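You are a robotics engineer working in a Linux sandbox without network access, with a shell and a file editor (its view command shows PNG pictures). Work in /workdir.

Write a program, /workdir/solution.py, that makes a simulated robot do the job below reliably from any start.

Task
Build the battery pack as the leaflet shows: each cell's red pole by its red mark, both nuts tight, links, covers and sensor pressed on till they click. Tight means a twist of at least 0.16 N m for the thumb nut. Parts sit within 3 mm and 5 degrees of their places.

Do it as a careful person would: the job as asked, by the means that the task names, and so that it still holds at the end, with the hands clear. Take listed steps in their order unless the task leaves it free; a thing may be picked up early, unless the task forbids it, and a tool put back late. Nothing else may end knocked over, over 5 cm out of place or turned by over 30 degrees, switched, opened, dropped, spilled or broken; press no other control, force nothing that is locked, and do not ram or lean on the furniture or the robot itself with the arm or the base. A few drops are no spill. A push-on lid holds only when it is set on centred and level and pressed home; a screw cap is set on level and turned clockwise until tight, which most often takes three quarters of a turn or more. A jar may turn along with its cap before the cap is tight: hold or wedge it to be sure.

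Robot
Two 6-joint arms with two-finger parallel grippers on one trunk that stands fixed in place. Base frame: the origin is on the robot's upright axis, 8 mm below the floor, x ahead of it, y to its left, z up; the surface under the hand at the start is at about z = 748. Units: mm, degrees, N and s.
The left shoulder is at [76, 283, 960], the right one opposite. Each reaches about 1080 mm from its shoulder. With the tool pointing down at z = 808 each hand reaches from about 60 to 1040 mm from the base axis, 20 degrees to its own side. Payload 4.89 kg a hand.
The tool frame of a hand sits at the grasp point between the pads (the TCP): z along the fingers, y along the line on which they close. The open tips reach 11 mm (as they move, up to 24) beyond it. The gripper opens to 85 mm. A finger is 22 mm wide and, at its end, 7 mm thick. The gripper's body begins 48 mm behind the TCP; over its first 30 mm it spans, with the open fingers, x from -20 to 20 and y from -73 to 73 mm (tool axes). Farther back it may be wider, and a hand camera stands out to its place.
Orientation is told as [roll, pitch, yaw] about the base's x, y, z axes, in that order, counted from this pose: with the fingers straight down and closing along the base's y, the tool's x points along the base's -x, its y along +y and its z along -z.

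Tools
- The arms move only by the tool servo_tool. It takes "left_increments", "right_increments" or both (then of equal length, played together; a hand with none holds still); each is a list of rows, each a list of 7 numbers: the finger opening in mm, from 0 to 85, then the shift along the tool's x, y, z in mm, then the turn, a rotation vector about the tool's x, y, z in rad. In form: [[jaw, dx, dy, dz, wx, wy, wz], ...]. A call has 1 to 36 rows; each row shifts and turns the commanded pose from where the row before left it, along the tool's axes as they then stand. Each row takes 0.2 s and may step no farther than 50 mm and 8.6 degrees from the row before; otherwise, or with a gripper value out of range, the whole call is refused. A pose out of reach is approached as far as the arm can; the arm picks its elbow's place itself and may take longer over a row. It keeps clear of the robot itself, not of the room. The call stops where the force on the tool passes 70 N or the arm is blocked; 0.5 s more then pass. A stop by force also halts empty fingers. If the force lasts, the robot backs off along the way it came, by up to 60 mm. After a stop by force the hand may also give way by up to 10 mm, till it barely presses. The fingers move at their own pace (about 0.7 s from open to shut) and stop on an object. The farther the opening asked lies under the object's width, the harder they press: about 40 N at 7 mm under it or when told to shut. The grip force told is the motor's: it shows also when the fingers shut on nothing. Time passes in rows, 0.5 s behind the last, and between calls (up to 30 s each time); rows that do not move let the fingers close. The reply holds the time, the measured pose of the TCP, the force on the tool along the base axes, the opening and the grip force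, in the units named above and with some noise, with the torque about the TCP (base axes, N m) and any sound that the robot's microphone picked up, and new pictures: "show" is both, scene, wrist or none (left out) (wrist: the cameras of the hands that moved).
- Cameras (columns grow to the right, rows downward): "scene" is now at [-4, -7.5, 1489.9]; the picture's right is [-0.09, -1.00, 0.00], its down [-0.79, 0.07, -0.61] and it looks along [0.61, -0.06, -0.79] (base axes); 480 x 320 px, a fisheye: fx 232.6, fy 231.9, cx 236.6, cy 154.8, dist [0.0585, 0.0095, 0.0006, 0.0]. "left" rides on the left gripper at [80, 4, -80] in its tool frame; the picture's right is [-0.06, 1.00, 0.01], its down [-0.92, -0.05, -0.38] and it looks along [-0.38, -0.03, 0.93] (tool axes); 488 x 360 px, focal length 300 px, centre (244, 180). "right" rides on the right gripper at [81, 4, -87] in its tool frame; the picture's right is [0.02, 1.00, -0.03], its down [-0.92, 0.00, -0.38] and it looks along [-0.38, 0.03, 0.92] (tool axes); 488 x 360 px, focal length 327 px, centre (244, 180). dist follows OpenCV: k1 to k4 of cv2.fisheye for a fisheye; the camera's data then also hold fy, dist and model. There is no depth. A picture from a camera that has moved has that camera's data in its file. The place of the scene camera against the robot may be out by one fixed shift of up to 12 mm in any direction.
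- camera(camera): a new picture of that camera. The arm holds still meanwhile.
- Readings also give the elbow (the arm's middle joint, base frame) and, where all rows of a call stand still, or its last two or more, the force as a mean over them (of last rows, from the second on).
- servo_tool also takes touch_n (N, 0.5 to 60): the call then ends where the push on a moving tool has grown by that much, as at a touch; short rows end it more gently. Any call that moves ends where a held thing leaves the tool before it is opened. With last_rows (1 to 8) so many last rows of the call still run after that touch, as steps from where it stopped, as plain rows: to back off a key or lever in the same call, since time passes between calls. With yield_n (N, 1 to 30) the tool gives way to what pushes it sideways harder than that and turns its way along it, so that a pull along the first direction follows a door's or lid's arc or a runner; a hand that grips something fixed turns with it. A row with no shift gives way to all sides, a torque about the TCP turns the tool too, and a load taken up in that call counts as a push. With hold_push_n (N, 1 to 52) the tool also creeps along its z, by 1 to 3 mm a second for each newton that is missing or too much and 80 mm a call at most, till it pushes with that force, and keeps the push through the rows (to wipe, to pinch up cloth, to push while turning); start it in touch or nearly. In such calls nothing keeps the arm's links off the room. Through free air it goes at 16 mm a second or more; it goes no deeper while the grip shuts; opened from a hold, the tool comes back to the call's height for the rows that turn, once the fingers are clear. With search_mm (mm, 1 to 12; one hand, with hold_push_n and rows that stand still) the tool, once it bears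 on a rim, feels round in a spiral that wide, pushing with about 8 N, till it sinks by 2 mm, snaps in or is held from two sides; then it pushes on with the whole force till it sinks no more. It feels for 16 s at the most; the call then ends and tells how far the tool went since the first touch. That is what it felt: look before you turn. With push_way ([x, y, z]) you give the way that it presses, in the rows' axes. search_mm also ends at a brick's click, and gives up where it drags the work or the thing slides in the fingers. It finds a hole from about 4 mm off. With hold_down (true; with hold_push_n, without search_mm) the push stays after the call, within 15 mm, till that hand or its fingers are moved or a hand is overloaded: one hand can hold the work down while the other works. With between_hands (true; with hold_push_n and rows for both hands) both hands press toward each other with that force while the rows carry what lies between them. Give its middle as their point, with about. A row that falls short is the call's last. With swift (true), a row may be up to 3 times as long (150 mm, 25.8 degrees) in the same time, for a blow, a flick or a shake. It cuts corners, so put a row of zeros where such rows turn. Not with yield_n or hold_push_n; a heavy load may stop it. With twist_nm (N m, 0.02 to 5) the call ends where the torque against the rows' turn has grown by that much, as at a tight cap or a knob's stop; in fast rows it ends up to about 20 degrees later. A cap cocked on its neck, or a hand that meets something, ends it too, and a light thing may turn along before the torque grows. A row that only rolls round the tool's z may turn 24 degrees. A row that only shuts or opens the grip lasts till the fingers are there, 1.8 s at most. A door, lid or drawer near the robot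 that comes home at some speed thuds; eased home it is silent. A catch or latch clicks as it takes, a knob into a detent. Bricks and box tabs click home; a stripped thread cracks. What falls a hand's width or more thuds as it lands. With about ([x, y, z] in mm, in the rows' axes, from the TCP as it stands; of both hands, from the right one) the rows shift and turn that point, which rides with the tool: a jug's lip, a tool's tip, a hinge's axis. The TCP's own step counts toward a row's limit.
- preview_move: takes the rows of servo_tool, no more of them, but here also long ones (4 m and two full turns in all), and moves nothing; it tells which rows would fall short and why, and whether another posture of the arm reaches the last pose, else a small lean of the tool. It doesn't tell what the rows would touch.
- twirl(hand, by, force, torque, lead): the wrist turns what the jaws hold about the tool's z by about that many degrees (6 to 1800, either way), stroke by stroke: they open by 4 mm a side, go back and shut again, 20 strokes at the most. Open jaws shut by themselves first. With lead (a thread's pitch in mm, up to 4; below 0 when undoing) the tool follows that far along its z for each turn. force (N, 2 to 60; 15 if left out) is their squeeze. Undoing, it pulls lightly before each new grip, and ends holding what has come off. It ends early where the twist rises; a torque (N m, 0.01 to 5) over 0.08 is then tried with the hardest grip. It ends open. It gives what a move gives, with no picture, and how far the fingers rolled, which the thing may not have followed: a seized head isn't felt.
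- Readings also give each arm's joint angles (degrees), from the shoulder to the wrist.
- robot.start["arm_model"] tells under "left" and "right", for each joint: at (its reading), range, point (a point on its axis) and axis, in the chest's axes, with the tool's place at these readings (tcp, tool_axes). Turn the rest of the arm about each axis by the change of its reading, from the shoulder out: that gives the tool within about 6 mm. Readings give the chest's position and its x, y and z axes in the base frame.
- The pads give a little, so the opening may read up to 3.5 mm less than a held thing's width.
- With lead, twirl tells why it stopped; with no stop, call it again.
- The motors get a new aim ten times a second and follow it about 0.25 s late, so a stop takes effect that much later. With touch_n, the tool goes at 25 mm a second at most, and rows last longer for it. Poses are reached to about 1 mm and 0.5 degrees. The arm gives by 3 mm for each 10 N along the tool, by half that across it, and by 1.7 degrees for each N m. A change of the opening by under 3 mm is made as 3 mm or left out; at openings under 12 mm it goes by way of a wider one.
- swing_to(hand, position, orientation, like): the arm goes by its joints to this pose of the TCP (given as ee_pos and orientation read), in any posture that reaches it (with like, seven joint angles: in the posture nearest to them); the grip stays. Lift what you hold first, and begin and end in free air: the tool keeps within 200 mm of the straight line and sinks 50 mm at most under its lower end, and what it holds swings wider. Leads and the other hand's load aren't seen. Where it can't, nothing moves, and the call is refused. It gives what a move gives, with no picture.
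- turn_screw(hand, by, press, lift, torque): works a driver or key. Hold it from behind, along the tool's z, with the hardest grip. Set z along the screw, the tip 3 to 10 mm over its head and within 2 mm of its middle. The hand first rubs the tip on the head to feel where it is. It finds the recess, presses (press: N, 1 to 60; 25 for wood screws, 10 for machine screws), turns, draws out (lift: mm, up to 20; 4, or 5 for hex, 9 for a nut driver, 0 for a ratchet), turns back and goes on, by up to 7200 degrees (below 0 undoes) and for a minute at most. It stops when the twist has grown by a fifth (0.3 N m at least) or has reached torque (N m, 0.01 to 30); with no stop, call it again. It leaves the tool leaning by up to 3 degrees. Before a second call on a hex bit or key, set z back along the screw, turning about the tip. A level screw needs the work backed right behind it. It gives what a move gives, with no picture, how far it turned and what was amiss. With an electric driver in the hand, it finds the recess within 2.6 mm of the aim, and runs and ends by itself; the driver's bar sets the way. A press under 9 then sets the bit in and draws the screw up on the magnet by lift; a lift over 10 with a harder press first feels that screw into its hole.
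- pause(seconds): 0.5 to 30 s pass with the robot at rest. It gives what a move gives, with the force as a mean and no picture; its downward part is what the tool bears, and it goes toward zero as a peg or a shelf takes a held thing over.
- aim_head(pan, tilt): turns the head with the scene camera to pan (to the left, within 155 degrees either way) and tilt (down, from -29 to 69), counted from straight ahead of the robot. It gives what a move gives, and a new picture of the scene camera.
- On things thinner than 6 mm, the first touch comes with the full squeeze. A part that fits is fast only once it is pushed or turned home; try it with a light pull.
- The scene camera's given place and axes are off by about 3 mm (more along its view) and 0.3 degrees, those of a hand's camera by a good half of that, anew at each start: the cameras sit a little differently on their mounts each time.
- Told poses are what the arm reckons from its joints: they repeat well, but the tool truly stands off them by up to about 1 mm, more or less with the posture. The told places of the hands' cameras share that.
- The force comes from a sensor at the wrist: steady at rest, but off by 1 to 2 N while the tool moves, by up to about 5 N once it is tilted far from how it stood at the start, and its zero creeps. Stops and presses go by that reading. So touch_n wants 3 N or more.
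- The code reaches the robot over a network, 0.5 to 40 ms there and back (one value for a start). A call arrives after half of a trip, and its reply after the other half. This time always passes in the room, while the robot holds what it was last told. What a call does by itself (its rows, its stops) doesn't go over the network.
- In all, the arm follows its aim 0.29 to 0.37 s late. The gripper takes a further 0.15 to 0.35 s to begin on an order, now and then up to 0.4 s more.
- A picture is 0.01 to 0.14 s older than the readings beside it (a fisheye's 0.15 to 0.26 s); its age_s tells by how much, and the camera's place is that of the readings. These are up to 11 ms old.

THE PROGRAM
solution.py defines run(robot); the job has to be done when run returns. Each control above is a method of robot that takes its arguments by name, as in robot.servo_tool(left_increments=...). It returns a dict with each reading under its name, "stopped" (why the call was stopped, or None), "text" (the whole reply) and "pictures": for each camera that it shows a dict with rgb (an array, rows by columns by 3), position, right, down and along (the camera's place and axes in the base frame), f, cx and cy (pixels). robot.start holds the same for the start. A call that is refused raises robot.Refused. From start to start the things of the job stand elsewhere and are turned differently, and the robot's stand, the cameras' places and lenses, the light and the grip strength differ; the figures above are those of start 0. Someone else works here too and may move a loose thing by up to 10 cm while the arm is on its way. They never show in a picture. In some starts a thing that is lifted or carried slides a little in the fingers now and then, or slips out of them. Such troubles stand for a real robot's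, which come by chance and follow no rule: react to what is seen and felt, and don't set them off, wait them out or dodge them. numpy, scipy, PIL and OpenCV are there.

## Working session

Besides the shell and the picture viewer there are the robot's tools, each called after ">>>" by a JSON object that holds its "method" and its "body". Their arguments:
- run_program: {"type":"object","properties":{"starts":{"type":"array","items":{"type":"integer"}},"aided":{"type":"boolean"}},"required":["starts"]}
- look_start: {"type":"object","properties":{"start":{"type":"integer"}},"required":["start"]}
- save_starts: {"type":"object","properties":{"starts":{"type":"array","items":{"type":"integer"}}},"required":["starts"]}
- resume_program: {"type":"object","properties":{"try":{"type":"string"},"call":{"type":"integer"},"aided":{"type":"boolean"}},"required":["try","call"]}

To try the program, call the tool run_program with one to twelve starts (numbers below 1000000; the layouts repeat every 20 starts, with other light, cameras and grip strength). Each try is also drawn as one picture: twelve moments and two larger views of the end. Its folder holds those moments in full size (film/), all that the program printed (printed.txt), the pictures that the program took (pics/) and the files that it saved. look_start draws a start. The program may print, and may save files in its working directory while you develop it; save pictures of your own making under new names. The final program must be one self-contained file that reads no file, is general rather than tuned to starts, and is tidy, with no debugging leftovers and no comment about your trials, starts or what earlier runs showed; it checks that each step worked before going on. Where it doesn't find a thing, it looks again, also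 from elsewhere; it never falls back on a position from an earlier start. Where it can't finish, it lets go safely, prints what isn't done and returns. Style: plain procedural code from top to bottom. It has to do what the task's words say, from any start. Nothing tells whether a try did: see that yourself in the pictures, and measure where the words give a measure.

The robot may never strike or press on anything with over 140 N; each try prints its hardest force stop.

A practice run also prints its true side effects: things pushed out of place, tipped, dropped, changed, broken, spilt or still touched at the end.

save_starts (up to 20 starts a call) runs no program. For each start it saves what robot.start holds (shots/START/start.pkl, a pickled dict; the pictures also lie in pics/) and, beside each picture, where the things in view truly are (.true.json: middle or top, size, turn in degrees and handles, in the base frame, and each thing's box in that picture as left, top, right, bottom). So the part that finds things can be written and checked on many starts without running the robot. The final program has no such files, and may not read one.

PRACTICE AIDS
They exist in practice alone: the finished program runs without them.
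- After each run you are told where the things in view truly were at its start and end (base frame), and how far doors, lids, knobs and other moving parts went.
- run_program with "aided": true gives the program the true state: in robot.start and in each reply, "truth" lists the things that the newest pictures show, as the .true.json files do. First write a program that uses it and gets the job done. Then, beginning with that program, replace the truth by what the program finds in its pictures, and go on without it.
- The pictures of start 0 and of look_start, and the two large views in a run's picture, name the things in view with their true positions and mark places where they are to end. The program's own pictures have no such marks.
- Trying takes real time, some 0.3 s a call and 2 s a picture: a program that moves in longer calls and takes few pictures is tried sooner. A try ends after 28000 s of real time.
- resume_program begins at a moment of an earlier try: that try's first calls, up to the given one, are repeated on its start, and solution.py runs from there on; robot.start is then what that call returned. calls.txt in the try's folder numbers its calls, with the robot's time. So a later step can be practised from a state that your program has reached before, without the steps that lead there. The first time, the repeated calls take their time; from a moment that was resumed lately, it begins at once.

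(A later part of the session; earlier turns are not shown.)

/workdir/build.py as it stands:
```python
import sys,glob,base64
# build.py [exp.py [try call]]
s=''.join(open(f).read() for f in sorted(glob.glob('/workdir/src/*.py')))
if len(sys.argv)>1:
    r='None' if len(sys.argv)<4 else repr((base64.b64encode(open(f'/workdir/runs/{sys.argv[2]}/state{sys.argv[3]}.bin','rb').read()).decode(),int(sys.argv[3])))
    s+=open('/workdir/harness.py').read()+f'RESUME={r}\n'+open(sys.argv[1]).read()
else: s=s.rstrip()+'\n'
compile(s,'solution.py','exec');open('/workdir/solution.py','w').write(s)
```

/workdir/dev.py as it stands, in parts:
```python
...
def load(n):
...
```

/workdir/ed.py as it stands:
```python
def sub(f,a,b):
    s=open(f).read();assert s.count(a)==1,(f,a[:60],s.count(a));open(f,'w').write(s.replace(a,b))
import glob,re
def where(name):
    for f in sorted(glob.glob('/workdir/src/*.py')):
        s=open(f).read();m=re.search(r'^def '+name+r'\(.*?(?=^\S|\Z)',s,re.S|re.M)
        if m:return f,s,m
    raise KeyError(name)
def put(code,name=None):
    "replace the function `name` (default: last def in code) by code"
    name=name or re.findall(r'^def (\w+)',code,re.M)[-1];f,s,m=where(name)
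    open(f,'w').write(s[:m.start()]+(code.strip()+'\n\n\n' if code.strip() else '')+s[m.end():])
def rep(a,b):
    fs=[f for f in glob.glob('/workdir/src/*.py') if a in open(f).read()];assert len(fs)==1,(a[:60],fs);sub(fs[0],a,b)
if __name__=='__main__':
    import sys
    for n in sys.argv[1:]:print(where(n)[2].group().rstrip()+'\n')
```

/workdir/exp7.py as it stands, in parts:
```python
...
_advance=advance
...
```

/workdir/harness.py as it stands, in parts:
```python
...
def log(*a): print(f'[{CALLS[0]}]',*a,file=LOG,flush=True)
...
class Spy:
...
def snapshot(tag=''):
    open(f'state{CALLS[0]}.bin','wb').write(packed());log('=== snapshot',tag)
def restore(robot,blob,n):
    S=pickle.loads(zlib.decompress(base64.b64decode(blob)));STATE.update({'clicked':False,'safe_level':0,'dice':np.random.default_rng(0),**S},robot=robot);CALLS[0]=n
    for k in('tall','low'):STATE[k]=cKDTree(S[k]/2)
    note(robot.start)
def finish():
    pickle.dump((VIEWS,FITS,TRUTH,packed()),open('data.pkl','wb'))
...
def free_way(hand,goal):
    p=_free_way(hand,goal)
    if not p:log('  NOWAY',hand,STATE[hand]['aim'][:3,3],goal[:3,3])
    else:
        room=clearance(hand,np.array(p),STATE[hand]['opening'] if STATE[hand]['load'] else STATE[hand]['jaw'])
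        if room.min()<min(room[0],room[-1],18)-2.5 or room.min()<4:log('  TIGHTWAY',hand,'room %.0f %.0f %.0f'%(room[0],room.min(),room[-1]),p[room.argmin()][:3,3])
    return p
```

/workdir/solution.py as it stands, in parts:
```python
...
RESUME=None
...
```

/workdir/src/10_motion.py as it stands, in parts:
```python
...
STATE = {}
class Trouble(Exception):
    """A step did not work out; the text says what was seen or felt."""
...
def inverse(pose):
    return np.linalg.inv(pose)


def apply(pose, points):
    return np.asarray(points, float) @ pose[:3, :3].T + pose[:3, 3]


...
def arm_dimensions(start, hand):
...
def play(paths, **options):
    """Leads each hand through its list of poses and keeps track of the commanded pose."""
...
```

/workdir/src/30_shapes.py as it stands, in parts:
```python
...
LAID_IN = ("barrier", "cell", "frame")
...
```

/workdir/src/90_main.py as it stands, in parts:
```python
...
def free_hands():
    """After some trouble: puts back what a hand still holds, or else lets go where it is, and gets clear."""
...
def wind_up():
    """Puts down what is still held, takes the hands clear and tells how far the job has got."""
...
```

View /workdir/runs/035_start122/film.png

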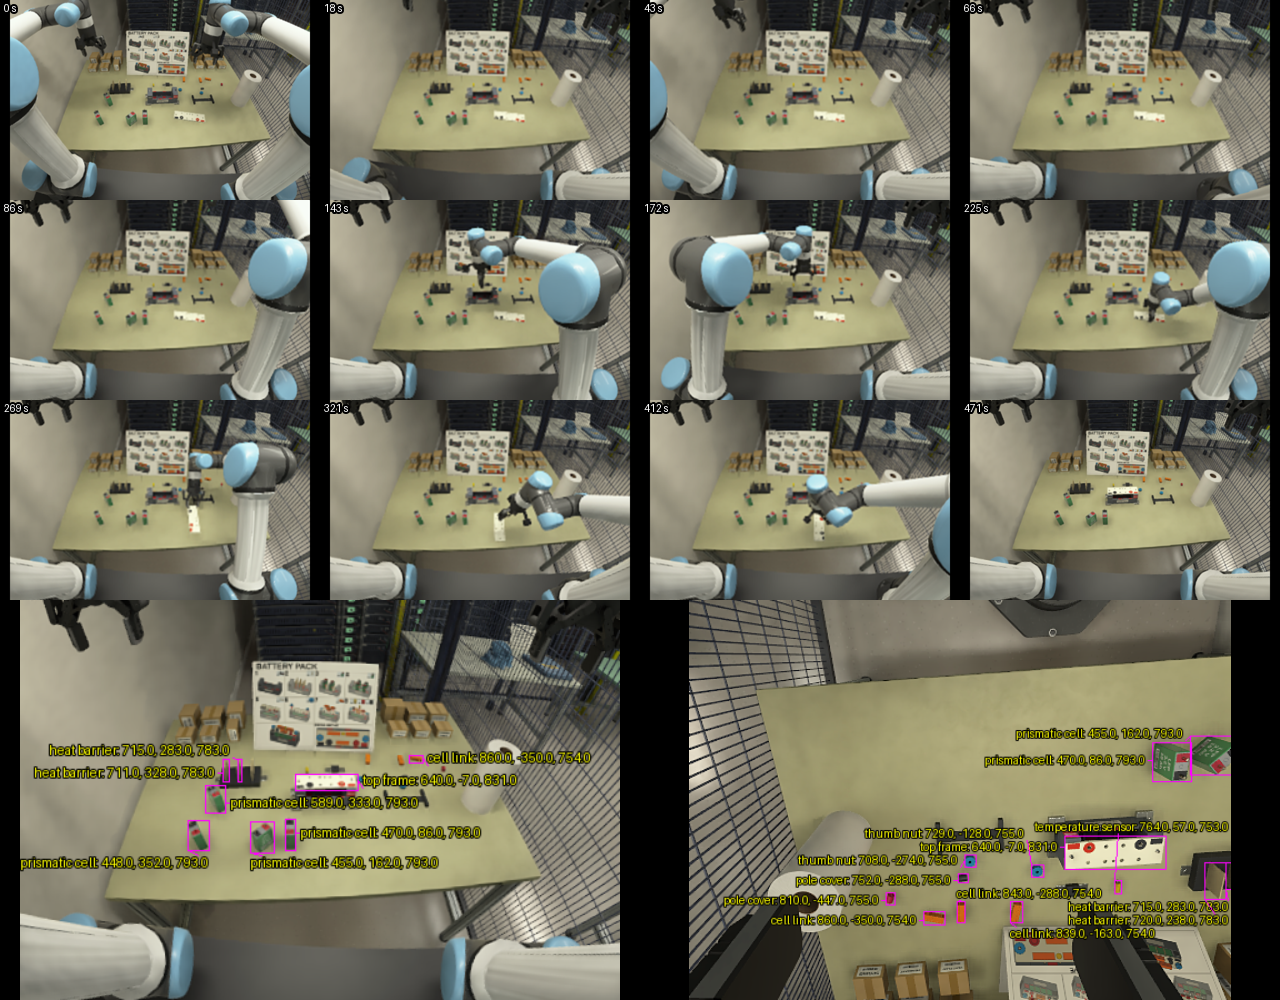

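```bash
cd /workdir && grep -h "out of reach" runs/03[2-5]*/log.txt | sed 's/F \[.*w [0-9.]* [0-9.]*//' | cut -c1-420 | head -30; cat src/10_motion.py
```

```text
[351] advance>let_go l 7 {'show': 'wrist'} t=1396.8 [692.3, 95.6, 884.3] (row 5: joint 3 at its end (1 is at the shoulder); short by 10.0 mm and 0.0 degrees)
[435] advance>let_go l 7 {'show': 'wrist'} t=1776.0 [693.4, 32.5, 880.7] (row 4: joint 3 at its end (1 is at the shoulder); short by 10.0 mm and 0.0 degrees)
[400] advance>let_go r 7 {'show': 'wrist'} t=1572.4 [739.0, -147.4, 870.5] (row 4: joint 3 at its end (1 is at the shoulder); short by 12.0 mm and 0.0 degrees)
[58] do>set_down r 8 {'touch_n': 4} t=278.2 [398.6, -107.8, 916.2] (row 4: the arm would meet the robot's body; short by 4.0 mm and 0.0 degrees)
[76] carry>set_down r 8 {'touch_n': 4} t=364.1 [398.5, -107.4, 916.0] (row 4: the arm would meet the robot's body; short by 4.0 mm and 0.0 degrees)
"""Builds the battery pack: barriers, cells, top frame, nuts, links, sensor and covers.

Lengths are in mm and angles in degrees. A pose is a 4 x 4 matrix in the base frame.
"""
import cv2
import numpy as np
from scipy import ndimage
from scipy.spatial import cKDTree
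from scipy.spatial.transform import Rotation

HANDS = ("left", "right")
UP = np.array([0.0, 0.0, 1.0])
DOWNWARD = np.diag([-1.0, 1.0, -1.0, 1.0])
TABLE_TINT = np.array([1.04, 1.04, 0.92])
STEP_NOISE = np.array([0.4, 0.4, 0.4, 0.2, 0.2, 0.2])
STATE = {}


class Trouble(Exception):
    """A step did not work out; the text says what was seen or felt."""


# ---------------------------------------------------------------- poses

def shift(x=0.0, y=0.0, z=0.0):
    pose = np.eye(4)
    pose[:3, 3] = x, y, z
    return pose


def spin(x=0.0, y=0.0, z=0.0):
    """The turn by a rotation vector."""
    pose = np.eye(4)
    pose[:3, :3] = cv2.Rodrigues(np.radians([x, y, z]))[0]
    return pose


def inverse(pose):
    return np.linalg.inv(pose)


def apply(pose, points):
    return np.asarray(points, float) @ pose[:3, :3].T + pose[:3, 3]


def turn_of(pose):
    return Rotation.from_matrix(pose[:3, :3]).as_rotvec(degrees=True)


def unit(vectors):
    vectors = np.asarray(vectors, float)
    return vectors / np.maximum(np.linalg.norm(vectors, axis=-1, keepdims=True), 1e-9)


def heading(vector):
    return float(np.degrees(np.arctan2(vector[1], vector[0])))


def angle_between(first, second):
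    return float(np.degrees(np.arccos(np.clip(unit(first) @ unit(second), -1, 1))))


def apart(first, second):
    """Distance and angle between two poses."""
    step = inverse(first) @ second
    return float(np.linalg.norm(step[:3, 3])), float(np.linalg.norm(turn_of(step)))


def stepped(change):
    """The pose for three shifts and a rotation vector."""
    return shift(*change[:3]) @ spin(*change[3:6])


def change_of(pose):
    return np.r_[pose[:3, 3], turn_of(pose)]


def raised(pose, height):
    return shift(z=height) @ pose


def moved_to(pose, position):
    result = pose.copy()
    result[:3, 3] = position
    return result


# ---------------------------------------------------------------- the arms

def arm_dimensions(start, hand):
    model = start["arm_model"][hand]
    points, across = np.array(model["point"]), np.array(model["axis"][1])
    flat = points - np.outer(points @ across, across)
    return {"base": points[0] + start["chest position"],
            "upper": np.linalg.norm(flat[3] - flat[0]),
            "fore": np.linalg.norm(flat[4] - flat[3]),
            "side": (points[6] - points[0]) @ across,
            "wrist": abs((points[6] - points[5]) @ model["axis"][5]),
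            "tool": abs((model["tcp"] - points[5]) @ model["axis"][6])}


def posture(hand, pose):
    """Where the arm's corners stand for a tool pose, and the slack left before a joint's limit."""
    arm = STATE[hand]["arm"]
    along = pose[:3, 2]
    head = pose[:3, 3] - arm["tool"] * along
    out = head - arm["base"]
    azimuth = np.arctan2(out[1], out[0]) - np.arcsin(np.clip(arm["side"] / np.hypot(*out[:2]), -1, 1))
    ahead = np.array([np.cos(azimuth), np.sin(azimuth), 0.0])
    across = np.array([-ahead[1], ahead[0], 0.0])
    link = unit(np.cross(along, across))
    knuckle = head - arm["wrist"] * link
    wrist = knuckle - arm["side"] * across
    far, high = (wrist - arm["base"]) @ ahead, wrist[2] - arm["base"][2]
    span = np.hypot(far, high)
    bend = (span ** 2 + arm["upper"] ** 2 - arm["fore"] ** 2) / (2 * span * arm["upper"])
    rise = np.arctan2(high, far) + np.arccos(np.clip(bend, -1, 1))
    elbow = arm["base"] + arm["upper"] * (np.cos(rise) * ahead + np.sin(rise) * UP)
    roll = float(np.degrees(np.arctan2(link @ pose[:3, 1], -link @ pose[:3, 0])))
    slack = min(arm["upper"] + arm["fore"] - 5 - span, far - 190, 4 * (164 - abs(roll)),
                4 * (62 - abs(angle_between(along, across) - 90)))
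    joints = [arm["base"] + arm["side"] * across, elbow + arm["side"] * across, elbow, wrist, knuckle, head]
    return {"joints": np.array(joints), "roll": roll, "slack": slack}


def with_roll(hand, pose, roll):
    return pose @ spin(z=roll - posture(hand, pose)["roll"])


def tip_reach(opening):
    """How far the finger tips stand beyond the grasp point."""
    return float(np.interp(opening, [0, 6, 15, 25, 35, 45, 55, 70, 85],
                           [24.0, 24.0, 24.0, 23.6, 22.8, 21.5, 19.6, 16.0, 10.7]))


def note(reply):
    """Keeps the readings, sounds and pictures of a reply."""
    STATE["clicked"] |= any(sound in str(reply.get("heard")) for sound in ("snap", "click"))
    for hand in HANDS:
        side = STATE[hand]
        if hand + "_ee_pos" in reply:
            pose = shift(*reply[hand + "_ee_pos"])
            pose[:3, :3] = Rotation.from_euler("xyz", reply[hand + "_orientation"], degrees=True).as_matrix()
            side["pose"] = pose @ DOWNWARD
            side["opening"] = reply[hand + "_grip_width"]
            side["twist"] = reply[hand + "_wrist_torque"][2]
        if hand in reply.get("pictures", {}):
            side["view"] = make_view(hand, reply["pictures"][hand])
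    return reply


def play(paths, **options):
    """Leads each hand through its list of poses and keeps track of the commanded pose."""
    count = max(len(path) for path in paths.values())
    show = options.pop("show", None)
    for first in range(0, count, 36):
        rows = {}
        for hand, path in paths.items():
            side = STATE[hand]
            rows[hand + "_increments"] = []
            for index in range(first, min(first + 36, count)):
                step = inverse(side["aim"]) @ path[min(index, len(path) - 1)]
                move, turn = np.round(step[:3, 3], 1), np.round(np.radians(turn_of(step)), 3)
                rows[hand + "_increments"].append(np.r_[side["jaw"], move, turn].tolist())
                side["aim"] = side["aim"] @ shift(*move) @ spin(*np.degrees(turn))
        if show and first + 36 >= count:
            options["show"] = show
        try:
            reply = note(STATE["robot"].servo_tool(**rows, **options))
        except STATE["robot"].Refused as refusal:
            for hand in paths:
                STATE[hand]["aim"] = STATE[hand]["pose"]
            raise Trouble(f"a move was refused: {refusal}")
        if reply["stopped"]:
            break
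    for hand in paths:
        side = STATE[hand]
        if reply["stopped"] or "hold_push_n" in options or "out of reach" in reply["text"]:
            side["aim"] = side["pose"]
    return reply


def trim_aim(hand):
    """In free air: draws the reckoned commanded pose toward the measured one, which moves in coarse steps."""
    side = STATE[hand]
    miss = change_of(inverse(side["aim"]) @ side["pose"])
    side["aim"] = side["aim"] @ stepped(miss - np.clip(0.6 * miss, -STEP_NOISE, STEP_NOISE))


def straight(start, goal, pace=40.0):
    """Poses along a straight line, at most pace mm apart."""
    distance, angle = apart(start, goal)
    count = int(max(1, np.ceil(distance / pace), np.ceil(angle / 8)))
    turn = turn_of(inverse(start) @ goal)
    return [moved_to(start @ spin(*turn * share), start[:3, 3] + share * (goal[:3, 3] - start[:3, 3]))
            for share in np.arange(1, count + 1) / count]


def sweep(hand, start, goal, pace=40.0):
    """Like straight, but the wrist turns the way round that its last joint allows."""
    first, last = posture(hand, start)["roll"], posture(hand, goal)["roll"]
    lean = unit(np.cross(start[:3, 2], goal[:3, 2])) * angle_between(start[:3, 2], goal[:3, 2])
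    distance = np.linalg.norm(goal[:3, 3] - start[:3, 3])
    count = int(max(1, np.ceil(distance / pace), np.ceil(np.hypot(last - first, np.linalg.norm(lean)) / 7)))
    path = [start]
    for share in np.arange(1, count + 1) / count:
        pose = moved_to(spin(*lean * share) @ start, start[:3, 3] + share * (goal[:3, 3] - start[:3, 3]))
        path += straight(path[-1], with_roll(hand, pose, first + share * (last - first)), pace + 1)
    return path[1:]
```

```bash
cd /workdir && grep -H "left the tool" runs/03[0-5]*/log.txt | sed 's/F \[.*w [0-9.]* [0-9.]*//; s/runs\///; s/log.txt//' | cut -c1-170 | head -50; cat src/60_travel.py
```

```text
030_start12/:[122] carry>insert>travel l 29 {'show': 'wrist'} t=550.8 [613.6, 140.7, 931.3] (left hand): the held thing left the tool; the commanded pose is now the heard
030_start12/:[122] PRINT cell: stopped in row 13 (left hand): the held thing left the tool; the commanded pose is now the measured one
030_start12/:[359] carry>set_down>travel r 36  t=1405.3 [812.7, -154.8, 873.0] (right hand): the held thing left the tool; the commanded pose is now th heard: thud
030_start12/:[359] PRINT link: stopped in row 13 (right hand): the held thing left the tool; the commanded pose is now the measured one
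030_start12/:[478] carry>insert>travel r 28 {'show': 'wrist'} t=1898.2 [867.9, -345.9, 877.4] (right hand): the held thing left the tool; the commanded pose is now the 
030_start12/:[478] PRINT black cover: stopped in row 4 (right hand): the held thing left the tool; the commanded pose is now the measured one
031_start3/:[400] insert>travel>follow r 31 {'show': 'wrist'} t=1563.4 [730.6, -63.3, 914.4] (right hand): the held thing left the tool; the commanded pose is now the hea
031_start3/:[458] insert>travel>follow r 36 {'show': 'wrist'} t=1833.5 [646.1, 89.9, 994.8] (right hand): the held thing left the tool; the commanded pose is now th heard
031_start4/:[95] insert>travel>follow l 27 {'show': 'wrist'} t=419.6 [721.9, 59.1, 929.5] (left hand): the held thing left the tool; the commanded pose is now the  
031_start5/:[254] insert>travel>follow r 20 {'show': 'wrist'} t=1027.1 [634.9, -53.2, 866.3] (right hand): the held thing left the tool; the commanded pose is now th 
031_start8/:[183] take>set_jaws l 2  t=824.4 [898.2, 294.5, 767.4] (left hand): the held thing left the tool; the commanded pose is now the  
031_start8/:[192] set_down>travel>follow l 36  t=865.2 [735.1, 83.7, 874.7] (left hand): the held thing left the tool; the commanded pose is now the 
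032_start20/:[426] insert>travel>follow r 36  t=1650.1 [587.3, -132.1, 870.2] (right hand): the held thing left the tool; the commanded pose is now th heard: thud
032_start29/:[62] carry>insert l 31 {'touch_n': 4} t=299.1 [695.8, -76.8, 864.9] (left hand): the held thing left the tool; the commanded pose is now the  
032_start29/:[335] set_down>travel>follow r 15 {'show': 'wrist'} t=1258.4 [774.9, -263.3, 798.9] (right hand): the held thing left the tool; the commanded pose is now the
032_start29/:[441] insert>travel>follow r 36  t=1709.5 [765.2, -247.4, 920.7] (right hand): the held thing left the tool; the commanded pose is now the heard: thud
032_start31/:[53] insert>travel>follow l 23 {'show': 'wrist'} t=275.6 [554.1, 41.0, 873.3] (left hand): the held thing left the tool; the commanded pose is now the 
032_start31/:[96] carry>lift l 9 {'touch_n': 9} t=451.1 [452.6, 90.0, 839.9] (left hand): the held thing left the tool; the commanded pose is now the  
032_start31/:[97] build>free_hands l 4  t=451.5 [452.6, 90.1, 839.6] (left hand): the held thing left the tool; the commanded pose is now the  
032_start31/:[177] insert>travel>follow r 23 {'show': 'wrist'} t=771.1 [519.2, -108.5, 879.3] (right hand): the held thing left the tool; the commanded pose is now th 
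032_start31/:[364] set_down>travel>follow r 30 {'show': 'wrist'} t=1455.8 [544.5, -149.3, 791.0] (right hand): the held thing left the tool; the commanded pose is now th 
032_start31/:[381] set_down>travel>follow r 22 {'show': 'wrist'} t=1529.8 [482.3, -149.3, 792.3] (right hand): the held thing left the tool; the commanded pose is now th 
032_start31/:[477] insert>travel>follow r 31 {'show': 'wrist'} t=1930.6 [669.8, -140.0, 856.1] (right hand): the held thing left the tool; the commanded pose is now the h
032_start37/:[60] insert>travel>follow l 25 {'show': 'wrist'} t=295.1 [663.5, 243.3, 938.3] (left hand): the held thing left the tool; the commanded pose is now the  
032_start38/:[110] insert>travel>follow l 36  t=488.4 [519.8, 111.7, 938.4] (left hand): the held thing left the tool; the commanded pose is now the heard: thud
033_start22/:[154] carry>lift r 9 {'touch_n': 9} t=702.7 [512.5, -174.0, 795.2] (right hand): the held thing left the tool; the commanded pose is now the 
033_start22/:[264] set_down>travel>follow r 30 {'show': 'wrist'} t=1144.1 [597.4, -197.8, 806.7] (right hand): the held thing left the tool; the commanded pose is now th 
033_start22/:[560] insert>travel>follow r 35 {'show': 'wrist'} t=2280.6 [707.1, -132.4, 923.2] (right hand): the held thing left the tool; the commanded pose is now th he
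033_start23/:[107] insert>travel>follow l 21 {'show': 'wrist'} t=504.4 [544.9, 326.1, 926.9] (left hand): the held thing left the tool; the commanded pose is now the  
033_start23/:[157] carry>lift l 9 {'touch_n': 9} t=721.1 [430.0, 350.4, 836.7] (left hand): the held thing left the tool; the commanded pose is now the  
033_start32/:[347] set_down>travel>follow r 36  t=1374.1 [580.2, -102.6, 844.3] (right hand): the held thing left the tool; the commanded pose is now th heard: thud
033_start35/:[329] set_down>travel>follow r 29 {'show': 'wrist'} t=1212.4 [770.0, -408.6, 870.2] (right hand): the held thing left the tool; the commanded pose is now the
034_start110/:[150] insert>travel>follow r 21 {'show': 'wrist'} t=659.4 [714.3, -38.2, 884.2] (right hand): the held thing left the tool; the commanded pose is now th 
035_start120/:[50] set_down>travel>follow r 20 {'show': 'wrist'} t=255.8 [532.2, -134.3, 798.6] (right hand): the held thing left the tool; the commanded pose is now th 
# ---------------------------------------------------------------- moving about and looking

IMPOSSIBLE = 1000.0


def strain(hand, poses, opening, without=(), wanted=15.0):
    """What speaks against each pose: a joint near its limit, or too little room."""
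    slack = np.array([posture(hand, pose)["slack"] for pose in poses])
    costs = np.maximum(0, 25 - slack) + IMPOSSIBLE * (slack < 2)
    if np.any(slack >= 2):
        room = clearance(hand, np.array(poses)[slack >= 2], opening, without)
        costs[slack >= 2] += 60 * np.maximum(0, 1 - room / wanted) ** 2 + IMPOSSIBLE * (room < wanted / 3 - 2.5)
    return costs


def within_reach(hand, pose):
    """The pose, shifted toward or away from the shoulder as far as the arm needs."""
    if posture(hand, pose)["slack"] >= 2:
        return pose
    outward, roll = unit((pose[:3, 3] - STATE[hand]["arm"]["base"])[:2]), posture(hand, pose)["roll"]
    for step in sorted(range(-300, 301, 10), key=abs):
        moved = with_roll(hand, shift(*outward * step) @ pose, roll)
        if posture(hand, moved)["slack"] >= 2:
            return moved
    return pose


def route(hand, start, goal, level, pace):
    """Up to a level, across, and down."""
    first, last = (within_reach(hand, raised(pose, max(0, level - pose[2, 3]))) for pose in (start, goal))
    path = [start]
    for one, other in ((start, first), (first, last), (last, goal)):
        for pose in sweep(hand, one, other, pace):
            path += straight(path[-1], within_reach(hand, pose), pace + 1)
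        path.append(path[-1])
    return path[1:] + straight(path[-1], goal, pace)


def free_way(hand, goal):
    """The lowest free way for a hand to a pose, if there is one."""
    side = STATE[hand]
    start, opening = side["aim"], side["opening"] if side["load"] else side["jaw"]
    lowest, options = max(min(start[2, 3], goal[2, 3]), STATE["safe_level"]), []
    for level in np.arange(lowest, max(lowest + 1, STATE["table"] + 500), 30):
        path = np.array([start] + route(hand, start, goal, level, 20))
        room, wanted = clearance(hand, path, opening), 18
        for end in (0, -1):
            gone = [np.linalg.norm((pose - path[end])[:2, 3]) + 2 * apart(pose, path[end])[1] for pose in path]
            wanted = np.minimum(wanted, room[end] - 2 + 0.25 * np.array(gone))
        options.append((np.max(wanted - room), level))
        if options[-1][0] <= 0:
            break
    lack, level = min(options)
    return [start, *route(hand, start, goal, level, 25 if side["load"] else 40)] if lack < 9 else []


def follow(hand, path, show=None):
    """Leads a hand along a way and makes sure that it has got to the end."""
    if not path:
        raise Trouble(f"the {hand} hand has no free way to the place")
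    side, goal = STATE[hand], path[-1]
    for _ in range(2):
        reply = play({hand: path + [goal]}, show=show)
        trim_aim(hand)
        if "left the tool" in str(reply["stopped"]):
            raise Trouble("it has slipped out of the fingers")
        if reply["stopped"]:
            STATE["safe_level"] = min(side["pose"][2, 3] + 80, STATE["table"] + 350)
            raise Trouble(f"the {hand} hand met something on its way")
        if apart(side["pose"], goal)[0] < 4:
            return
        if apart(side["pose"], goal)[0] > 25:
            break
        path = straight(side["aim"], goal, 10)
    raise Trouble(f"the {hand} hand did not get where it was sent")


def travel(hand, goal, show=None):
    follow(hand, free_way(hand, goal), show)


def ready_fingers(hand, opening):
    """Sets the opening of the empty fingers for the next way, rising first if they need more room to move."""
    side = STATE[hand]
    if abs(opening - side["opening"]) > 2:
        poses = [within_reach(hand, raised(side["aim"], height)) for height in range(0, 121, 20)]
        room = np.min([clearance(hand, poses, width) for width in np.linspace(side["opening"], opening, 4)], 0)
        rise = np.argmax(room >= min(8, room.max() - 2))
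        if rise:
            play({hand: [step for lower, upper in zip(poses, poses[1:rise + 1]) for step in straight(lower, upper)]})
    side["jaw"] = opening


def eye_poses(hand, eye, target):
    """The tool poses that put the hand's camera at a place, looking at a point, and what speaks against each."""
    way = unit(np.subtract(target, eye))
    camera = shift(*eye) @ spin(*unit(np.cross(-UP, way)) * angle_between(-UP, way)) @ DOWNWARD
    poses = [camera @ spin(z=roll) @ spin(x=-4) @ inverse(STATE[hand]["mount"]) for roll in range(0, 360, 15)]
    now = posture(hand, STATE[hand]["aim"])["roll"]
    effort = [0.5 * angle_between(pose[:3, 2], -UP) + 0.05 * abs(posture(hand, pose)["roll"] - now) for pose in poses]
    return poses, strain(hand, poses, 85, wanted=30) + effort


def look_from(hand, eyes, target):
    """Takes a picture of a point from the first of the places that the camera can get to, if there is one."""
    for eye in eyes:
        poses, costs = eye_poses(hand, eye, target)
        if costs.min() < IMPOSSIBLE:
            take_turn(hand)
            ready_fingers(hand, 85)
            path = free_way(hand, poses[np.argmin(costs)])
            if path:
                follow(hand, path, show="wrist")
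                return [STATE[hand]["view"]]
    return []


def sight_blocked(eye, target):
    """How badly tall things and parts stand between an eye and a point."""
    tall = STATE["tall"].query(np.linspace(eye, target, 14)[:-3])[0].min() < 25
    return 2 * tall + any(behind(eye, target[None], part["pose"], np.array(SHAPES[part["kind"]]["blocks"]) * STATE["scale"])[0]
                          for part in STATE["parts"] if distance_to_blocks(part, target) > 2)


def look_round(hand, target, distance, ways):
    """Pictures of a point from several ways, each given as a heading and an angle from the upright."""
    views = []
    for azimuth, slant in ways:
        eyes = [target + apply(spin(z=azimuth + aside) @ spin(y=slant * steeper), UP) * distance * farther
                for steeper in (1, 0.7, 0.3) for farther in (1, 1.25, 1.6) for aside in (0, 25, -25, 55, -55)]
        views += look_from(hand, (eye for badly in (0, 1) for eye in eyes if sight_blocked(eye, target) == badly), target)
    return views


def park(hand):
    """Takes a hand up and out of the other's way."""
    ready_fingers(hand, 85)
    travel(hand, parked(hand))


def take_turn(hand):
    """Parks the hand that worked last when the other one is to work."""
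    if STATE["working"] not in (hand, None):
        park(STATE["working"])
    STATE["working"] = hand
```

```bash
cd /workdir && python - <<'EOF'
from ed import *
rep('''    slack = min(arm["upper"] + arm["fore"] - 5 - span, far - 190, 4 * (164 - abs(roll)),
''','''    slack = min(arm["upper"] + arm["fore"] - 5 - span, far - 190, np.hypot(*head[:2]) - 240, 4 * (164 - abs(roll)),
''')
EOF
python - <<'EOF'
import pickle
from dev import *
s=pickle.load(open('shots/0/start.pkl','rb'));print(arm_dimensions(s,'right'))
EOF
cat > exp8.py <<'EOF'
LIMIT[0]=2200
_run=run;_advance=advance
def advance(step,base):
    snapshot(step['kind']);return _advance(step,base)
_print=print
def print(*a,**k):
    if 'file' not in k:
        log('PRINT',*a)
        if 'slipped' in str(a[0]):return
        a=(f'[{CALLS[0]}]',*[str(x)[:150] for x in a])
    _print(*a,**k)
_travel=travel;RNG=[]
def travel(hand,goal,show=None):
    side=STATE[hand];part=side['load']
    if not RNG:RNG.append(np.random.default_rng(int(STATE['case']['pose'][0,3]*1000)+CALLS[0]))
    if part and not part.get('tested') and RNG[0].random()<.5:
        part['tested']=True;path=free_way(hand,goal)
        if path:
            play({hand:path[:RNG[0].integers(2,len(path)+1)]})
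            j=side['jaw'];side['jaw']=min(85,side['span']+5);play({hand:[side['aim']]*2});side['jaw']=j;play({hand:[side['aim']]*3})
            log('PRINT DROP',part['kind'],np.round(apply(inverse(STATE['case']['pose']),side['pose'][:3,3])))
            raise Trouble("it has slipped out of the fingers")
    return _travel(hand,goal,show)
def build():
    for step in STATE["steps"]:
        base = next(part for part in STATE["parts"] if part["kind"] == step["base"])
        STATE.update(clicked=False, failed=[], searches=0)
        for _ in range(14):
            if not step["done"] and STATE["searches"] < 2:
                try:
                    free_hands()
                    step["done"] = advance(step, base)
                except Trouble as trouble:
                    print(f"{step['kind']}: {trouble}")
        if not step["done"]:
            print('FAILED',step['kind'])
            if step['kind'] in LAID_IN:return
            if step['part']:step['part']['fitted']=True
            continue
        step["part"].update(fitted=True, pose=base["pose"] @ step["seat"])
def run(robot):
    robot=Spy(robot)
    try:
        if RESUME:restore(robot,*RESUME);build();wind_up()
        else:_run(robot)
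    except Trouble as e: print(e)
    finally: finish()
EOF
python build.py exp8.py
```

```text
{'base': array([  60.1, -420.1,  960. ]), 'upper': np.float64(425.00523088465894), 'fore': np.float64(392.0000503963088), 'side': np.float64(133.90100999999999), 'wrist': np.float64(100.02806999999996), 'tool': np.float64(242.04085)}
```

>>> {"method": "run_program", "body": {"starts": [121,125,126,131,134,137], "aided": true}}

```text
start 121: the program crashed; ended at 2 s after 1 calls; force stops 0; side effects: none; picture: runs/036_start121/film.png
truly, at the start (base frame, mm): prismatic cell middle [495.0, 101.0, 773.0], turned 120.0 degrees; prismatic cell middle [640.0, 245.0, 773.0], turned -154.0 degrees; prismatic cell middle [574.0, 218.0, 773.0], turned 62.0 degrees; prismatic cell middle [719.0, 415.0, 773.0], turned 102.0 degrees; heat barrier middle [733.0, 331.0, 764.0], turned -86.0 degrees; heat barrier middle [736.0, 291.0, 764.0], turned -86.0 degrees; heat barrier middle [738.0, 247.0, 764.0], turned -86.0 degrees; top frame middle [565.0, -300.0, 733.0], turned -78.0 degrees; thumb nut middle [755.0, -153.0, 737.0], turned -56.0 degrees; thumb nut middle [719.0, -288.0, 737.0], turned 11.0 degrees; cell link middle [814.0, -352.0, 737.0], turned -131.0 degrees; cell link middle [869.0, -129.0, 737.0], turned -56.0 degrees; cell link middle [824.0, -273.0, 737.0], turned -45.0 degrees; pole cover middle [733.0, -74.0, 738.0], turned -62.0 degrees; pole cover middle [734.0, -196.0, 738.0], turned -57.0 degrees; temperature sensor middle [765.0, 41.0, 736.0], turned -179.0 degrees
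truly, at the end (base frame, mm): prismatic cell middle [495.0, 101.0, 773.0], turned 120.0 degrees; prismatic cell middle [640.0, 245.0, 773.0], turned -154.0 degrees; prismatic cell middle [574.0, 218.0, 773.0], turned 62.0 degrees; prismatic cell middle [719.0, 415.0, 773.0], turned 102.0 degrees; heat barrier middle [733.0, 331.0, 764.0], turned -86.0 degrees; heat barrier middle [736.0, 291.0, 764.0], turned -86.0 degrees; heat barrier middle [738.0, 247.0, 764.0], turned -86.0 degrees; top frame middle [565.0, -300.0, 733.0], turned -78.0 degrees; thumb nut middle [755.0, -153.0, 737.0], turned -56.0 degrees; thumb nut middle [719.0, -288.0, 737.0], turned 11.0 degrees; cell link middle [814.0, -352.0, 737.0], turned -131.0 degrees; cell link middle [869.0, -129.0, 737.0], turned -56.0 degrees; cell link middle [824.0, -273.0, 737.0], turned -45.0 degrees; pole cover middle [733.0, -74.0, 738.0], turned -62.0 degrees; pole cover middle [734.0, -196.0, 738.0], turned -57.0 degrees; temperature sensor middle [765.0, 41.0, 736.0], turned -179.0 degrees
Traceback (most recent call last):
  File "solution.py", line 2038, in run
    else:_run(robot)
         ~~~~^^^^^^^
  File "solution.py", line 1912, in run
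    begin(robot)
    ~~~~~^^^^^^^
  File "solution.py", line 1142, in begin
    park(hand)
    ~~~~^^^^^^
  File "solution.py", line 1110, in park
    travel(hand, parked(hand))
    ~~~~~~^^^^^^^^^^^^^^^^^^^^
  File "solution.py", line 2008, in travel
    if not RNG:RNG.append(np.random.default_rng(int(STATE['case']['pose'][0,3]*1000)+CALLS[0]))
                                                    ~~~~~^^^^^^^^
KeyError: 'case'

start 125: the program crashed; ended at 1 s after 1 calls; force stops 0; side effects: none; picture: runs/036_start125/film.png
truly, at the start (base frame, mm): prismatic cell middle [701.0, 141.0, 774.0], turned 110.0 degrees; prismatic cell middle [531.0, 391.0, 774.0], turned -114.0 degrees; prismatic cell middle [527.0, 314.0, 774.0], turned 58.0 degrees; prismatic cell middle [572.0, 459.0, 774.0], turned -153.0 degrees; heat barrier middle [696.0, 374.0, 765.0], turned -86.0 degrees; heat barrier middle [699.0, 331.0, 765.0], turned -86.0 degrees; heat barrier middle [702.0, 288.0, 765.0], turned -86.0 degrees; top frame middle [501.0, -127.0, 733.0], turned -66.0 degrees; thumb nut middle [601.0, -129.0, 738.0], turned -45.0 degrees; thumb nut middle [799.0, -245.0, 738.0], turned -153.0 degrees; cell link middle [766.0, -71.0, 737.0], turned 74.0 degrees; cell link middle [832.0, -97.0, 737.0], turned -110.0 degrees; cell link middle [743.0, -182.0, 737.0], turned -76.0 degrees; pole cover middle [727.0, -129.0, 738.0], turned 166.0 degrees; pole cover middle [762.0, -272.0, 738.0], turned -149.0 degrees; temperature sensor middle [794.0, -9.0, 736.0], turned -99.0 degrees
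truly, at the end (base frame, mm): prismatic cell middle [701.0, 141.0, 774.0], turned 110.0 degrees; prismatic cell middle [531.0, 391.0, 774.0], turned -114.0 degrees; prismatic cell middle [527.0, 314.0, 774.0], turned 58.0 degrees; prismatic cell middle [572.0, 459.0, 774.0], turned -153.0 degrees; heat barrier middle [696.0, 374.0, 765.0], turned -86.0 degrees; heat barrier middle [699.0, 331.0, 765.0], turned -86.0 degrees; heat barrier middle [702.0, 288.0, 765.0], turned -86.0 degrees; top frame middle [501.0, -127.0, 733.0], turned -66.0 degrees; thumb nut middle [601.0, -129.0, 738.0], turned -45.0 degrees; thumb nut middle [799.0, -245.0, 738.0], turned -153.0 degrees; cell link middle [766.0, -71.0, 737.0], turned 74.0 degrees; cell link middle [832.0, -97.0, 737.0], turned -110.0 degrees; cell link middle [743.0, -182.0, 737.0], turned -76.0 degrees; pole cover middle [727.0, -129.0, 738.0], turned 166.0 degrees; pole cover middle [762.0, -272.0, 738.0], turned -149.0 degrees; temperature sensor middle [794.0, -9.0, 736.0], turned -99.0 degrees
Traceback (most recent call last):
  File "solution.py", line 2038, in run
    else:_run(robot)
         ~~~~^^^^^^^
  File "solution.py", line 1912, in run
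    begin(robot)
    ~~~~~^^^^^^^
  File "solution.py", line 1142, in begin
    park(hand)
    ~~~~^^^^^^
  File "solution.py", line 1110, in park
    travel(hand, parked(hand))
    ~~~~~~^^^^^^^^^^^^^^^^^^^^
  File "solution.py", line 2008, in travel
    if not RNG:RNG.append(np.random.default_rng(int(STATE['case']['pose'][0,3]*1000)+CALLS[0]))
                                                    ~~~~~^^^^^^^^
KeyError: 'case'

start 126: the program crashed; ended at 2 s after 1 calls; force stops 0; side effects: none; picture: runs/036_start126/film.png
truly, at the start (base frame, mm): prismatic cell middle [718.0, 179.0, 790.0], turned -20.0 degrees; prismatic cell middle [773.0, 167.0, 790.0], turned 150.0 degrees; prismatic cell middle [558.0, 204.0, 790.0], turned 83.0 degrees; prismatic cell middle [671.0, 330.0, 790.0], turned -2.0 degrees; heat barrier middle [860.0, 313.0, 780.0], turned -94.0 degrees; heat barrier middle [857.0, 271.0, 780.0], turned -94.0 degrees; heat barrier middle [854.0, 228.0, 780.0], turned -94.0 degrees; top frame middle [624.0, -222.0, 750.0], turned -73.0 degrees; thumb nut middle [902.0, -278.0, 754.0], turned -88.0 degrees; thumb nut middle [856.0, -436.0, 754.0], turned 37.0 degrees; cell link middle [823.0, -42.0, 753.0], turned -63.0 degrees; cell link middle [747.0, -309.0, 753.0], turned -158.0 degrees; pole cover middle [883.0, -238.0, 754.0], turned -25.0 degrees; pole cover middle [838.0, -143.0, 754.0], turned -47.0 degrees; pack case middle [732.0, -1.0, 790.0], turned -94.0 degrees
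truly, at the end (base frame, mm): prismatic cell middle [718.0, 179.0, 790.0], turned -20.0 degrees; prismatic cell middle [773.0, 167.0, 790.0], turned 150.0 degrees; prismatic cell middle [558.0, 204.0, 790.0], turned 83.0 degrees; prismatic cell middle [671.0, 330.0, 790.0], turned -2.0 degrees; heat barrier middle [860.0, 313.0, 780.0], turned -94.0 degrees; heat barrier middle [857.0, 271.0, 780.0], turned -94.0 degrees; heat barrier middle [854.0, 228.0, 780.0], turned -94.0 degrees; top frame middle [624.0, -222.0, 750.0], turned -73.0 degrees; thumb nut middle [902.0, -278.0, 754.0], turned -88.0 degrees; thumb nut middle [856.0, -436.0, 754.0], turned 37.0 degrees; cell link middle [928.0, -343.0, 753.0], turned -60.0 degrees; cell link middle [823.0, -42.0, 753.0], turned -63.0 degrees; cell link middle [747.0, -309.0, 753.0], turned -158.0 degrees; pole cover middle [883.0, -238.0, 754.0], turned -25.0 degrees; pole cover middle [838.0, -143.0, 754.0], turned -47.0 degrees; temperature sensor middle [863.0, -61.0, 766.0], turned -94.0 degrees
Traceback (most recent call last):
  File "solution.py", line 2038, in run
    else:_run(robot)
         ~~~~^^^^^^^
  File "solution.py", line 1912, in run
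    begin(robot)
    ~~~~~^^^^^^^
  File "solution.py", line 1142, in begin
    park(hand)
    ~~~~^^^^^^
  File "solution.py", line 1110, in park
    travel(hand, parked(hand))
    ~~~~~~^^^^^^^^^^^^^^^^^^^^
  File "solution.py", line 2008, in travel
    if not RNG:RNG.append(np.random.default_rng(int(STATE['case']['pose'][0,3]*1000)+CALLS[0]))
                                                    ~~~~~^^^^^^^^
KeyError: 'case'

start 131: the program crashed; ended at 1 s after 1 calls; force stops 0; side effects: none; picture: runs/036_start131/film.png
truly, at the start (base frame, mm): prismatic cell middle [452.0, 90.0, 785.0], turned -108.0 degrees; prismatic cell middle [594.0, 173.0, 785.0], turned 27.0 degrees; prismatic cell middle [476.0, 196.0, 785.0], turned 99.0 degrees; prismatic cell middle [408.0, 266.0, 785.0], turned 14.0 degrees; heat barrier middle [643.0, 340.0, 776.0], turned -87.0 degrees; heat barrier middle [645.0, 295.0, 776.0], turned -87.0 degrees; heat barrier middle [648.0, 251.0, 776.0], turned -87.0 degrees; top frame middle [473.0, -261.0, 743.0], turned -76.0 degrees; thumb nut middle [478.0, -57.0, 747.0], turned 13.0 degrees; thumb nut middle [700.0, -219.0, 747.0], turned 118.0 degrees; cell link middle [677.0, -149.0, 747.0], turned -128.0 degrees; cell link middle [742.0, -181.0, 748.0], turned -85.0 degrees; cell link middle [786.0, -237.0, 747.0], turned -82.0 degrees; pole cover middle [620.0, -333.0, 748.0], turned 13.0 degrees; pole cover middle [684.0, -383.0, 748.0], turned -9.0 degrees; temperature sensor middle [636.0, -26.0, 746.0], turned -102.0 degrees
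truly, at the end (base frame, mm): prismatic cell middle [452.0, 90.0, 785.0], turned -108.0 degrees; prismatic cell middle [594.0, 173.0, 785.0], turned 27.0 degrees; prismatic cell middle [476.0, 196.0, 785.0], turned 99.0 degrees; prismatic cell middle [408.0, 266.0, 785.0], turned 14.0 degrees; heat barrier middle [643.0, 340.0, 776.0], turned -87.0 degrees; heat barrier middle [645.0, 295.0, 776.0], turned -87.0 degrees; heat barrier middle [648.0, 251.0, 776.0], turned -87.0 degrees; top frame middle [473.0, -261.0, 743.0], turned -76.0 degrees; thumb nut middle [478.0, -57.0, 747.0], turned 13.0 degrees; thumb nut middle [700.0, -219.0, 747.0], turned 118.0 degrees; cell link middle [677.0, -149.0, 747.0], turned -128.0 degrees; cell link middle [742.0, -181.0, 748.0], turned -85.0 degrees; cell link middle [786.0, -237.0, 747.0], turned -82.0 degrees; pole cover middle [620.0, -333.0, 748.0], turned 13.0 degrees; pole cover middle [684.0, -383.0, 748.0], turned -9.0 degrees; temperature sensor middle [636.0, -26.0, 746.0], turned -102.0 degrees
Traceback (most recent call last):
  File "solution.py", line 2038, in run
    else:_run(robot)
         ~~~~^^^^^^^
  File "solution.py", line 1912, in run
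    begin(robot)
    ~~~~~^^^^^^^
  File "solution.py", line 1142, in begin
    park(hand)
    ~~~~^^^^^^
  File "solution.py", line 1110, in park
    travel(hand, parked(hand))
    ~~~~~~^^^^^^^^^^^^^^^^^^^^
  File "solution.py", line 2008, in travel
    if not RNG:RNG.append(np.random.default_rng(int(STATE['case']['pose'][0,3]*1000)+CALLS[0]))
                                                    ~~~~~^^^^^^^^
KeyError: 'case'

start 134: the program crashed; ended at 1 s after 1 calls; force stops 0; side effects: none; picture: runs/036_start134/film.png
truly, at the start (base frame, mm): prismatic cell middle [489.0, -64.0, 790.0], turned -49.0 degrees; prismatic cell middle [560.0, 42.0, 790.0], turned 173.0 degrees; prismatic cell middle [538.0, 197.0, 790.0], turned 110.0 degrees; prismatic cell middle [471.0, 242.0, 790.0], turned -161.0 degrees; heat barrier middle [766.0, 172.0, 780.0], turned -97.0 degrees; heat barrier middle [761.0, 131.0, 780.0], turned -97.0 degrees; heat barrier middle [756.0, 89.0, 780.0], turned -97.0 degrees; top frame middle [515.0, -360.0, 759.0], turned -135.0 degrees; thumb nut middle [747.0, -303.0, 754.0], turned 98.0 degrees; thumb nut middle [712.0, -393.0, 754.0], turned -108.0 degrees; cell link middle [686.0, -187.0, 755.0], turned -115.0 degrees; cell link middle [652.0, -420.0, 753.0], turned -115.0 degrees; cell link middle [572.0, -565.0, 753.0], turned -176.0 degrees; pole cover middle [672.0, -483.0, 754.0], turned -90.0 degrees; pole cover middle [654.0, -559.0, 754.0], turned 77.0 degrees; temperature sensor middle [705.0, -248.0, 752.0], turned -125.0 degrees
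truly, at the end (base frame, mm): prismatic cell middle [489.0, -64.0, 790.0], turned -49.0 degrees; prismatic cell middle [560.0, 42.0, 790.0], turned 173.0 degrees; prismatic cell middle [538.0, 197.0, 790.0], turned 110.0 degrees; prismatic cell middle [471.0, 242.0, 790.0], turned -161.0 degrees; heat barrier middle [766.0, 172.0, 780.0], turned -97.0 degrees; heat barrier middle [761.0, 131.0, 780.0], turned -97.0 degrees; heat barrier middle [756.0, 89.0, 780.0], turned -97.0 degrees; top frame middle [515.0, -360.0, 759.0], turned -135.0 degrees; thumb nut middle [747.0, -303.0, 754.0], turned 98.0 degrees; thumb nut middle [712.0, -393.0, 754.0], turned -108.0 degrees; cell link middle [686.0, -187.0, 755.0], turned -115.0 degrees; cell link middle [652.0, -420.0, 753.0], turned -115.0 degrees; cell link middle [572.0, -565.0, 753.0], turned -176.0 degrees; pole cover middle [672.0, -483.0, 754.0], turned -90.0 degrees; pole cover middle [654.0, -559.0, 754.0], turned 77.0 degrees; temperature sensor middle [705.0, -248.0, 752.0], turned -125.0 degrees
Traceback (most recent call last):
  File "solution.py", line 2038, in run
    else:_run(robot)
         ~~~~^^^^^^^
  File "solution.py", line 1912, in run
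    begin(robot)
    ~~~~~^^^^^^^
  File "solution.py", line 1142, in begin
    park(hand)
    ~~~~^^^^^^
  File "solution.py", line 1110, in park
    travel(hand, parked(hand))
    ~~~~~~^^^^^^^^^^^^^^^^^^^^
  File "solution.py", line 2008, in travel
    if not RNG:RNG.append(np.random.default_rng(int(STATE['case']['pose'][0,3]*1000)+CALLS[0]))
                                                    ~~~~~^^^^^^^^
KeyError: 'case'

start 137: the program crashed; ended at 1 s after 1 calls; force stops 0; side effects: none; picture: runs/036_start137/film.png
truly, at the start (base frame, mm): prismatic cell middle [657.0, 24.0, 791.0], turned 105.0 degrees; prismatic cell middle [483.0, 193.0, 791.0], turned -71.0 degrees; prismatic cell middle [534.0, 278.0, 791.0], turned 107.0 degrees; prismatic cell middle [517.0, 404.0, 791.0], turned -12.0 degrees; heat barrier middle [666.0, 293.0, 782.0], turned -91.0 degrees; heat barrier middle [666.0, 249.0, 782.0], turned -91.0 degrees; heat barrier middle [665.0, 206.0, 782.0], turned -91.0 degrees; top frame middle [441.0, -190.0, 750.0], turned -88.0 degrees; thumb nut middle [634.0, -68.0, 754.0], turned 74.0 degrees; thumb nut middle [628.0, -226.0, 754.0], turned 89.0 degrees; cell link middle [763.0, -91.0, 754.0], turned 27.0 degrees; cell link middle [766.0, -172.0, 755.0], turned -64.0 degrees; cell link middle [683.0, -382.0, 754.0], turned -91.0 degrees; pole cover middle [674.0, -297.0, 755.0], turned 31.0 degrees; pole cover middle [787.0, -324.0, 755.0], turned 38.0 degrees; temperature sensor middle [590.0, -170.0, 753.0], turned -167.0 degrees
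truly, at the end (base frame, mm): prismatic cell middle [657.0, 24.0, 791.0], turned 105.0 degrees; prismatic cell middle [483.0, 193.0, 791.0], turned -71.0 degrees; prismatic cell middle [534.0, 278.0, 791.0], turned 107.0 degrees; prismatic cell middle [517.0, 404.0, 791.0], turned -12.0 degrees; heat barrier middle [666.0, 293.0, 782.0], turned -91.0 degrees; heat barrier middle [666.0, 249.0, 782.0], turned -91.0 degrees; heat barrier middle [665.0, 206.0, 782.0], turned -91.0 degrees; top frame middle [441.0, -190.0, 750.0], turned -88.0 degrees; thumb nut middle [634.0, -68.0, 754.0], turned 74.0 degrees; thumb nut middle [628.0, -226.0, 754.0], turned 89.0 degrees; cell link middle [763.0, -91.0, 754.0], turned 27.0 degrees; cell link middle [766.0, -172.0, 755.0], turned -64.0 degrees; cell link middle [683.0, -382.0, 754.0], turned -91.0 degrees; pole cover middle [674.0, -297.0, 755.0], turned 31.0 degrees; pole cover middle [787.0, -324.0, 755.0], turned 38.0 degrees; temperature sensor middle [590.0, -170.0, 753.0], turned -167.0 degrees
Traceback (most recent call last):
  File "solution.py", line 2038, in run
    else:_run(robot)
         ~~~~^^^^^^^
  File "solution.py", line 1912, in run
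    begin(robot)
    ~~~~~^^^^^^^
  File "solution.py", line 1142, in begin
    park(hand)
    ~~~~^^^^^^
  File "solution.py", line 1110, in park
    travel(hand, parked(hand))
    ~~~~~~^^^^^^^^^^^^^^^^^^^^
  File "solution.py", line 2008, in travel
    if not RNG:RNG.append(np.random.default_rng(int(STATE['case']['pose'][0,3]*1000)+CALLS[0]))
                                                    ~~~~~^^^^^^^^
KeyError: 'case'
```

```bash
cd /workdir && sed -i "s/    if not RNG:RNG.append/    if part and not RNG:RNG.append/" exp8.py && python build.py exp8.py && grep -n "def parked" -A8 src/*.py | cut -c1-190
```

```text
src/55_room.py:107:def parked(hand):
src/55_room.py-108-    """Where a hand waits while the other one works."""
src/55_room.py-109-    base = STATE[hand]["arm"]["base"]
src/55_room.py-110-    return shift(base[0] + 320, 0.75 * base[1] + 0.4 * STATE["middle"], STATE["table"] + 620) @ DOWNWARD
src/55_room.py-111-
src/55_room.py-112-
src/55_room.py-113-def clearance(hand, poses, opening, without=()):
src/55_room.py-114-    """For each tool pose, how far hand, arm and load stay from things, table, the sides and the other arm."""
src/55_room.py-115-    balls, load = hand_balls(hand, opening), STATE[hand]["load"]
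```

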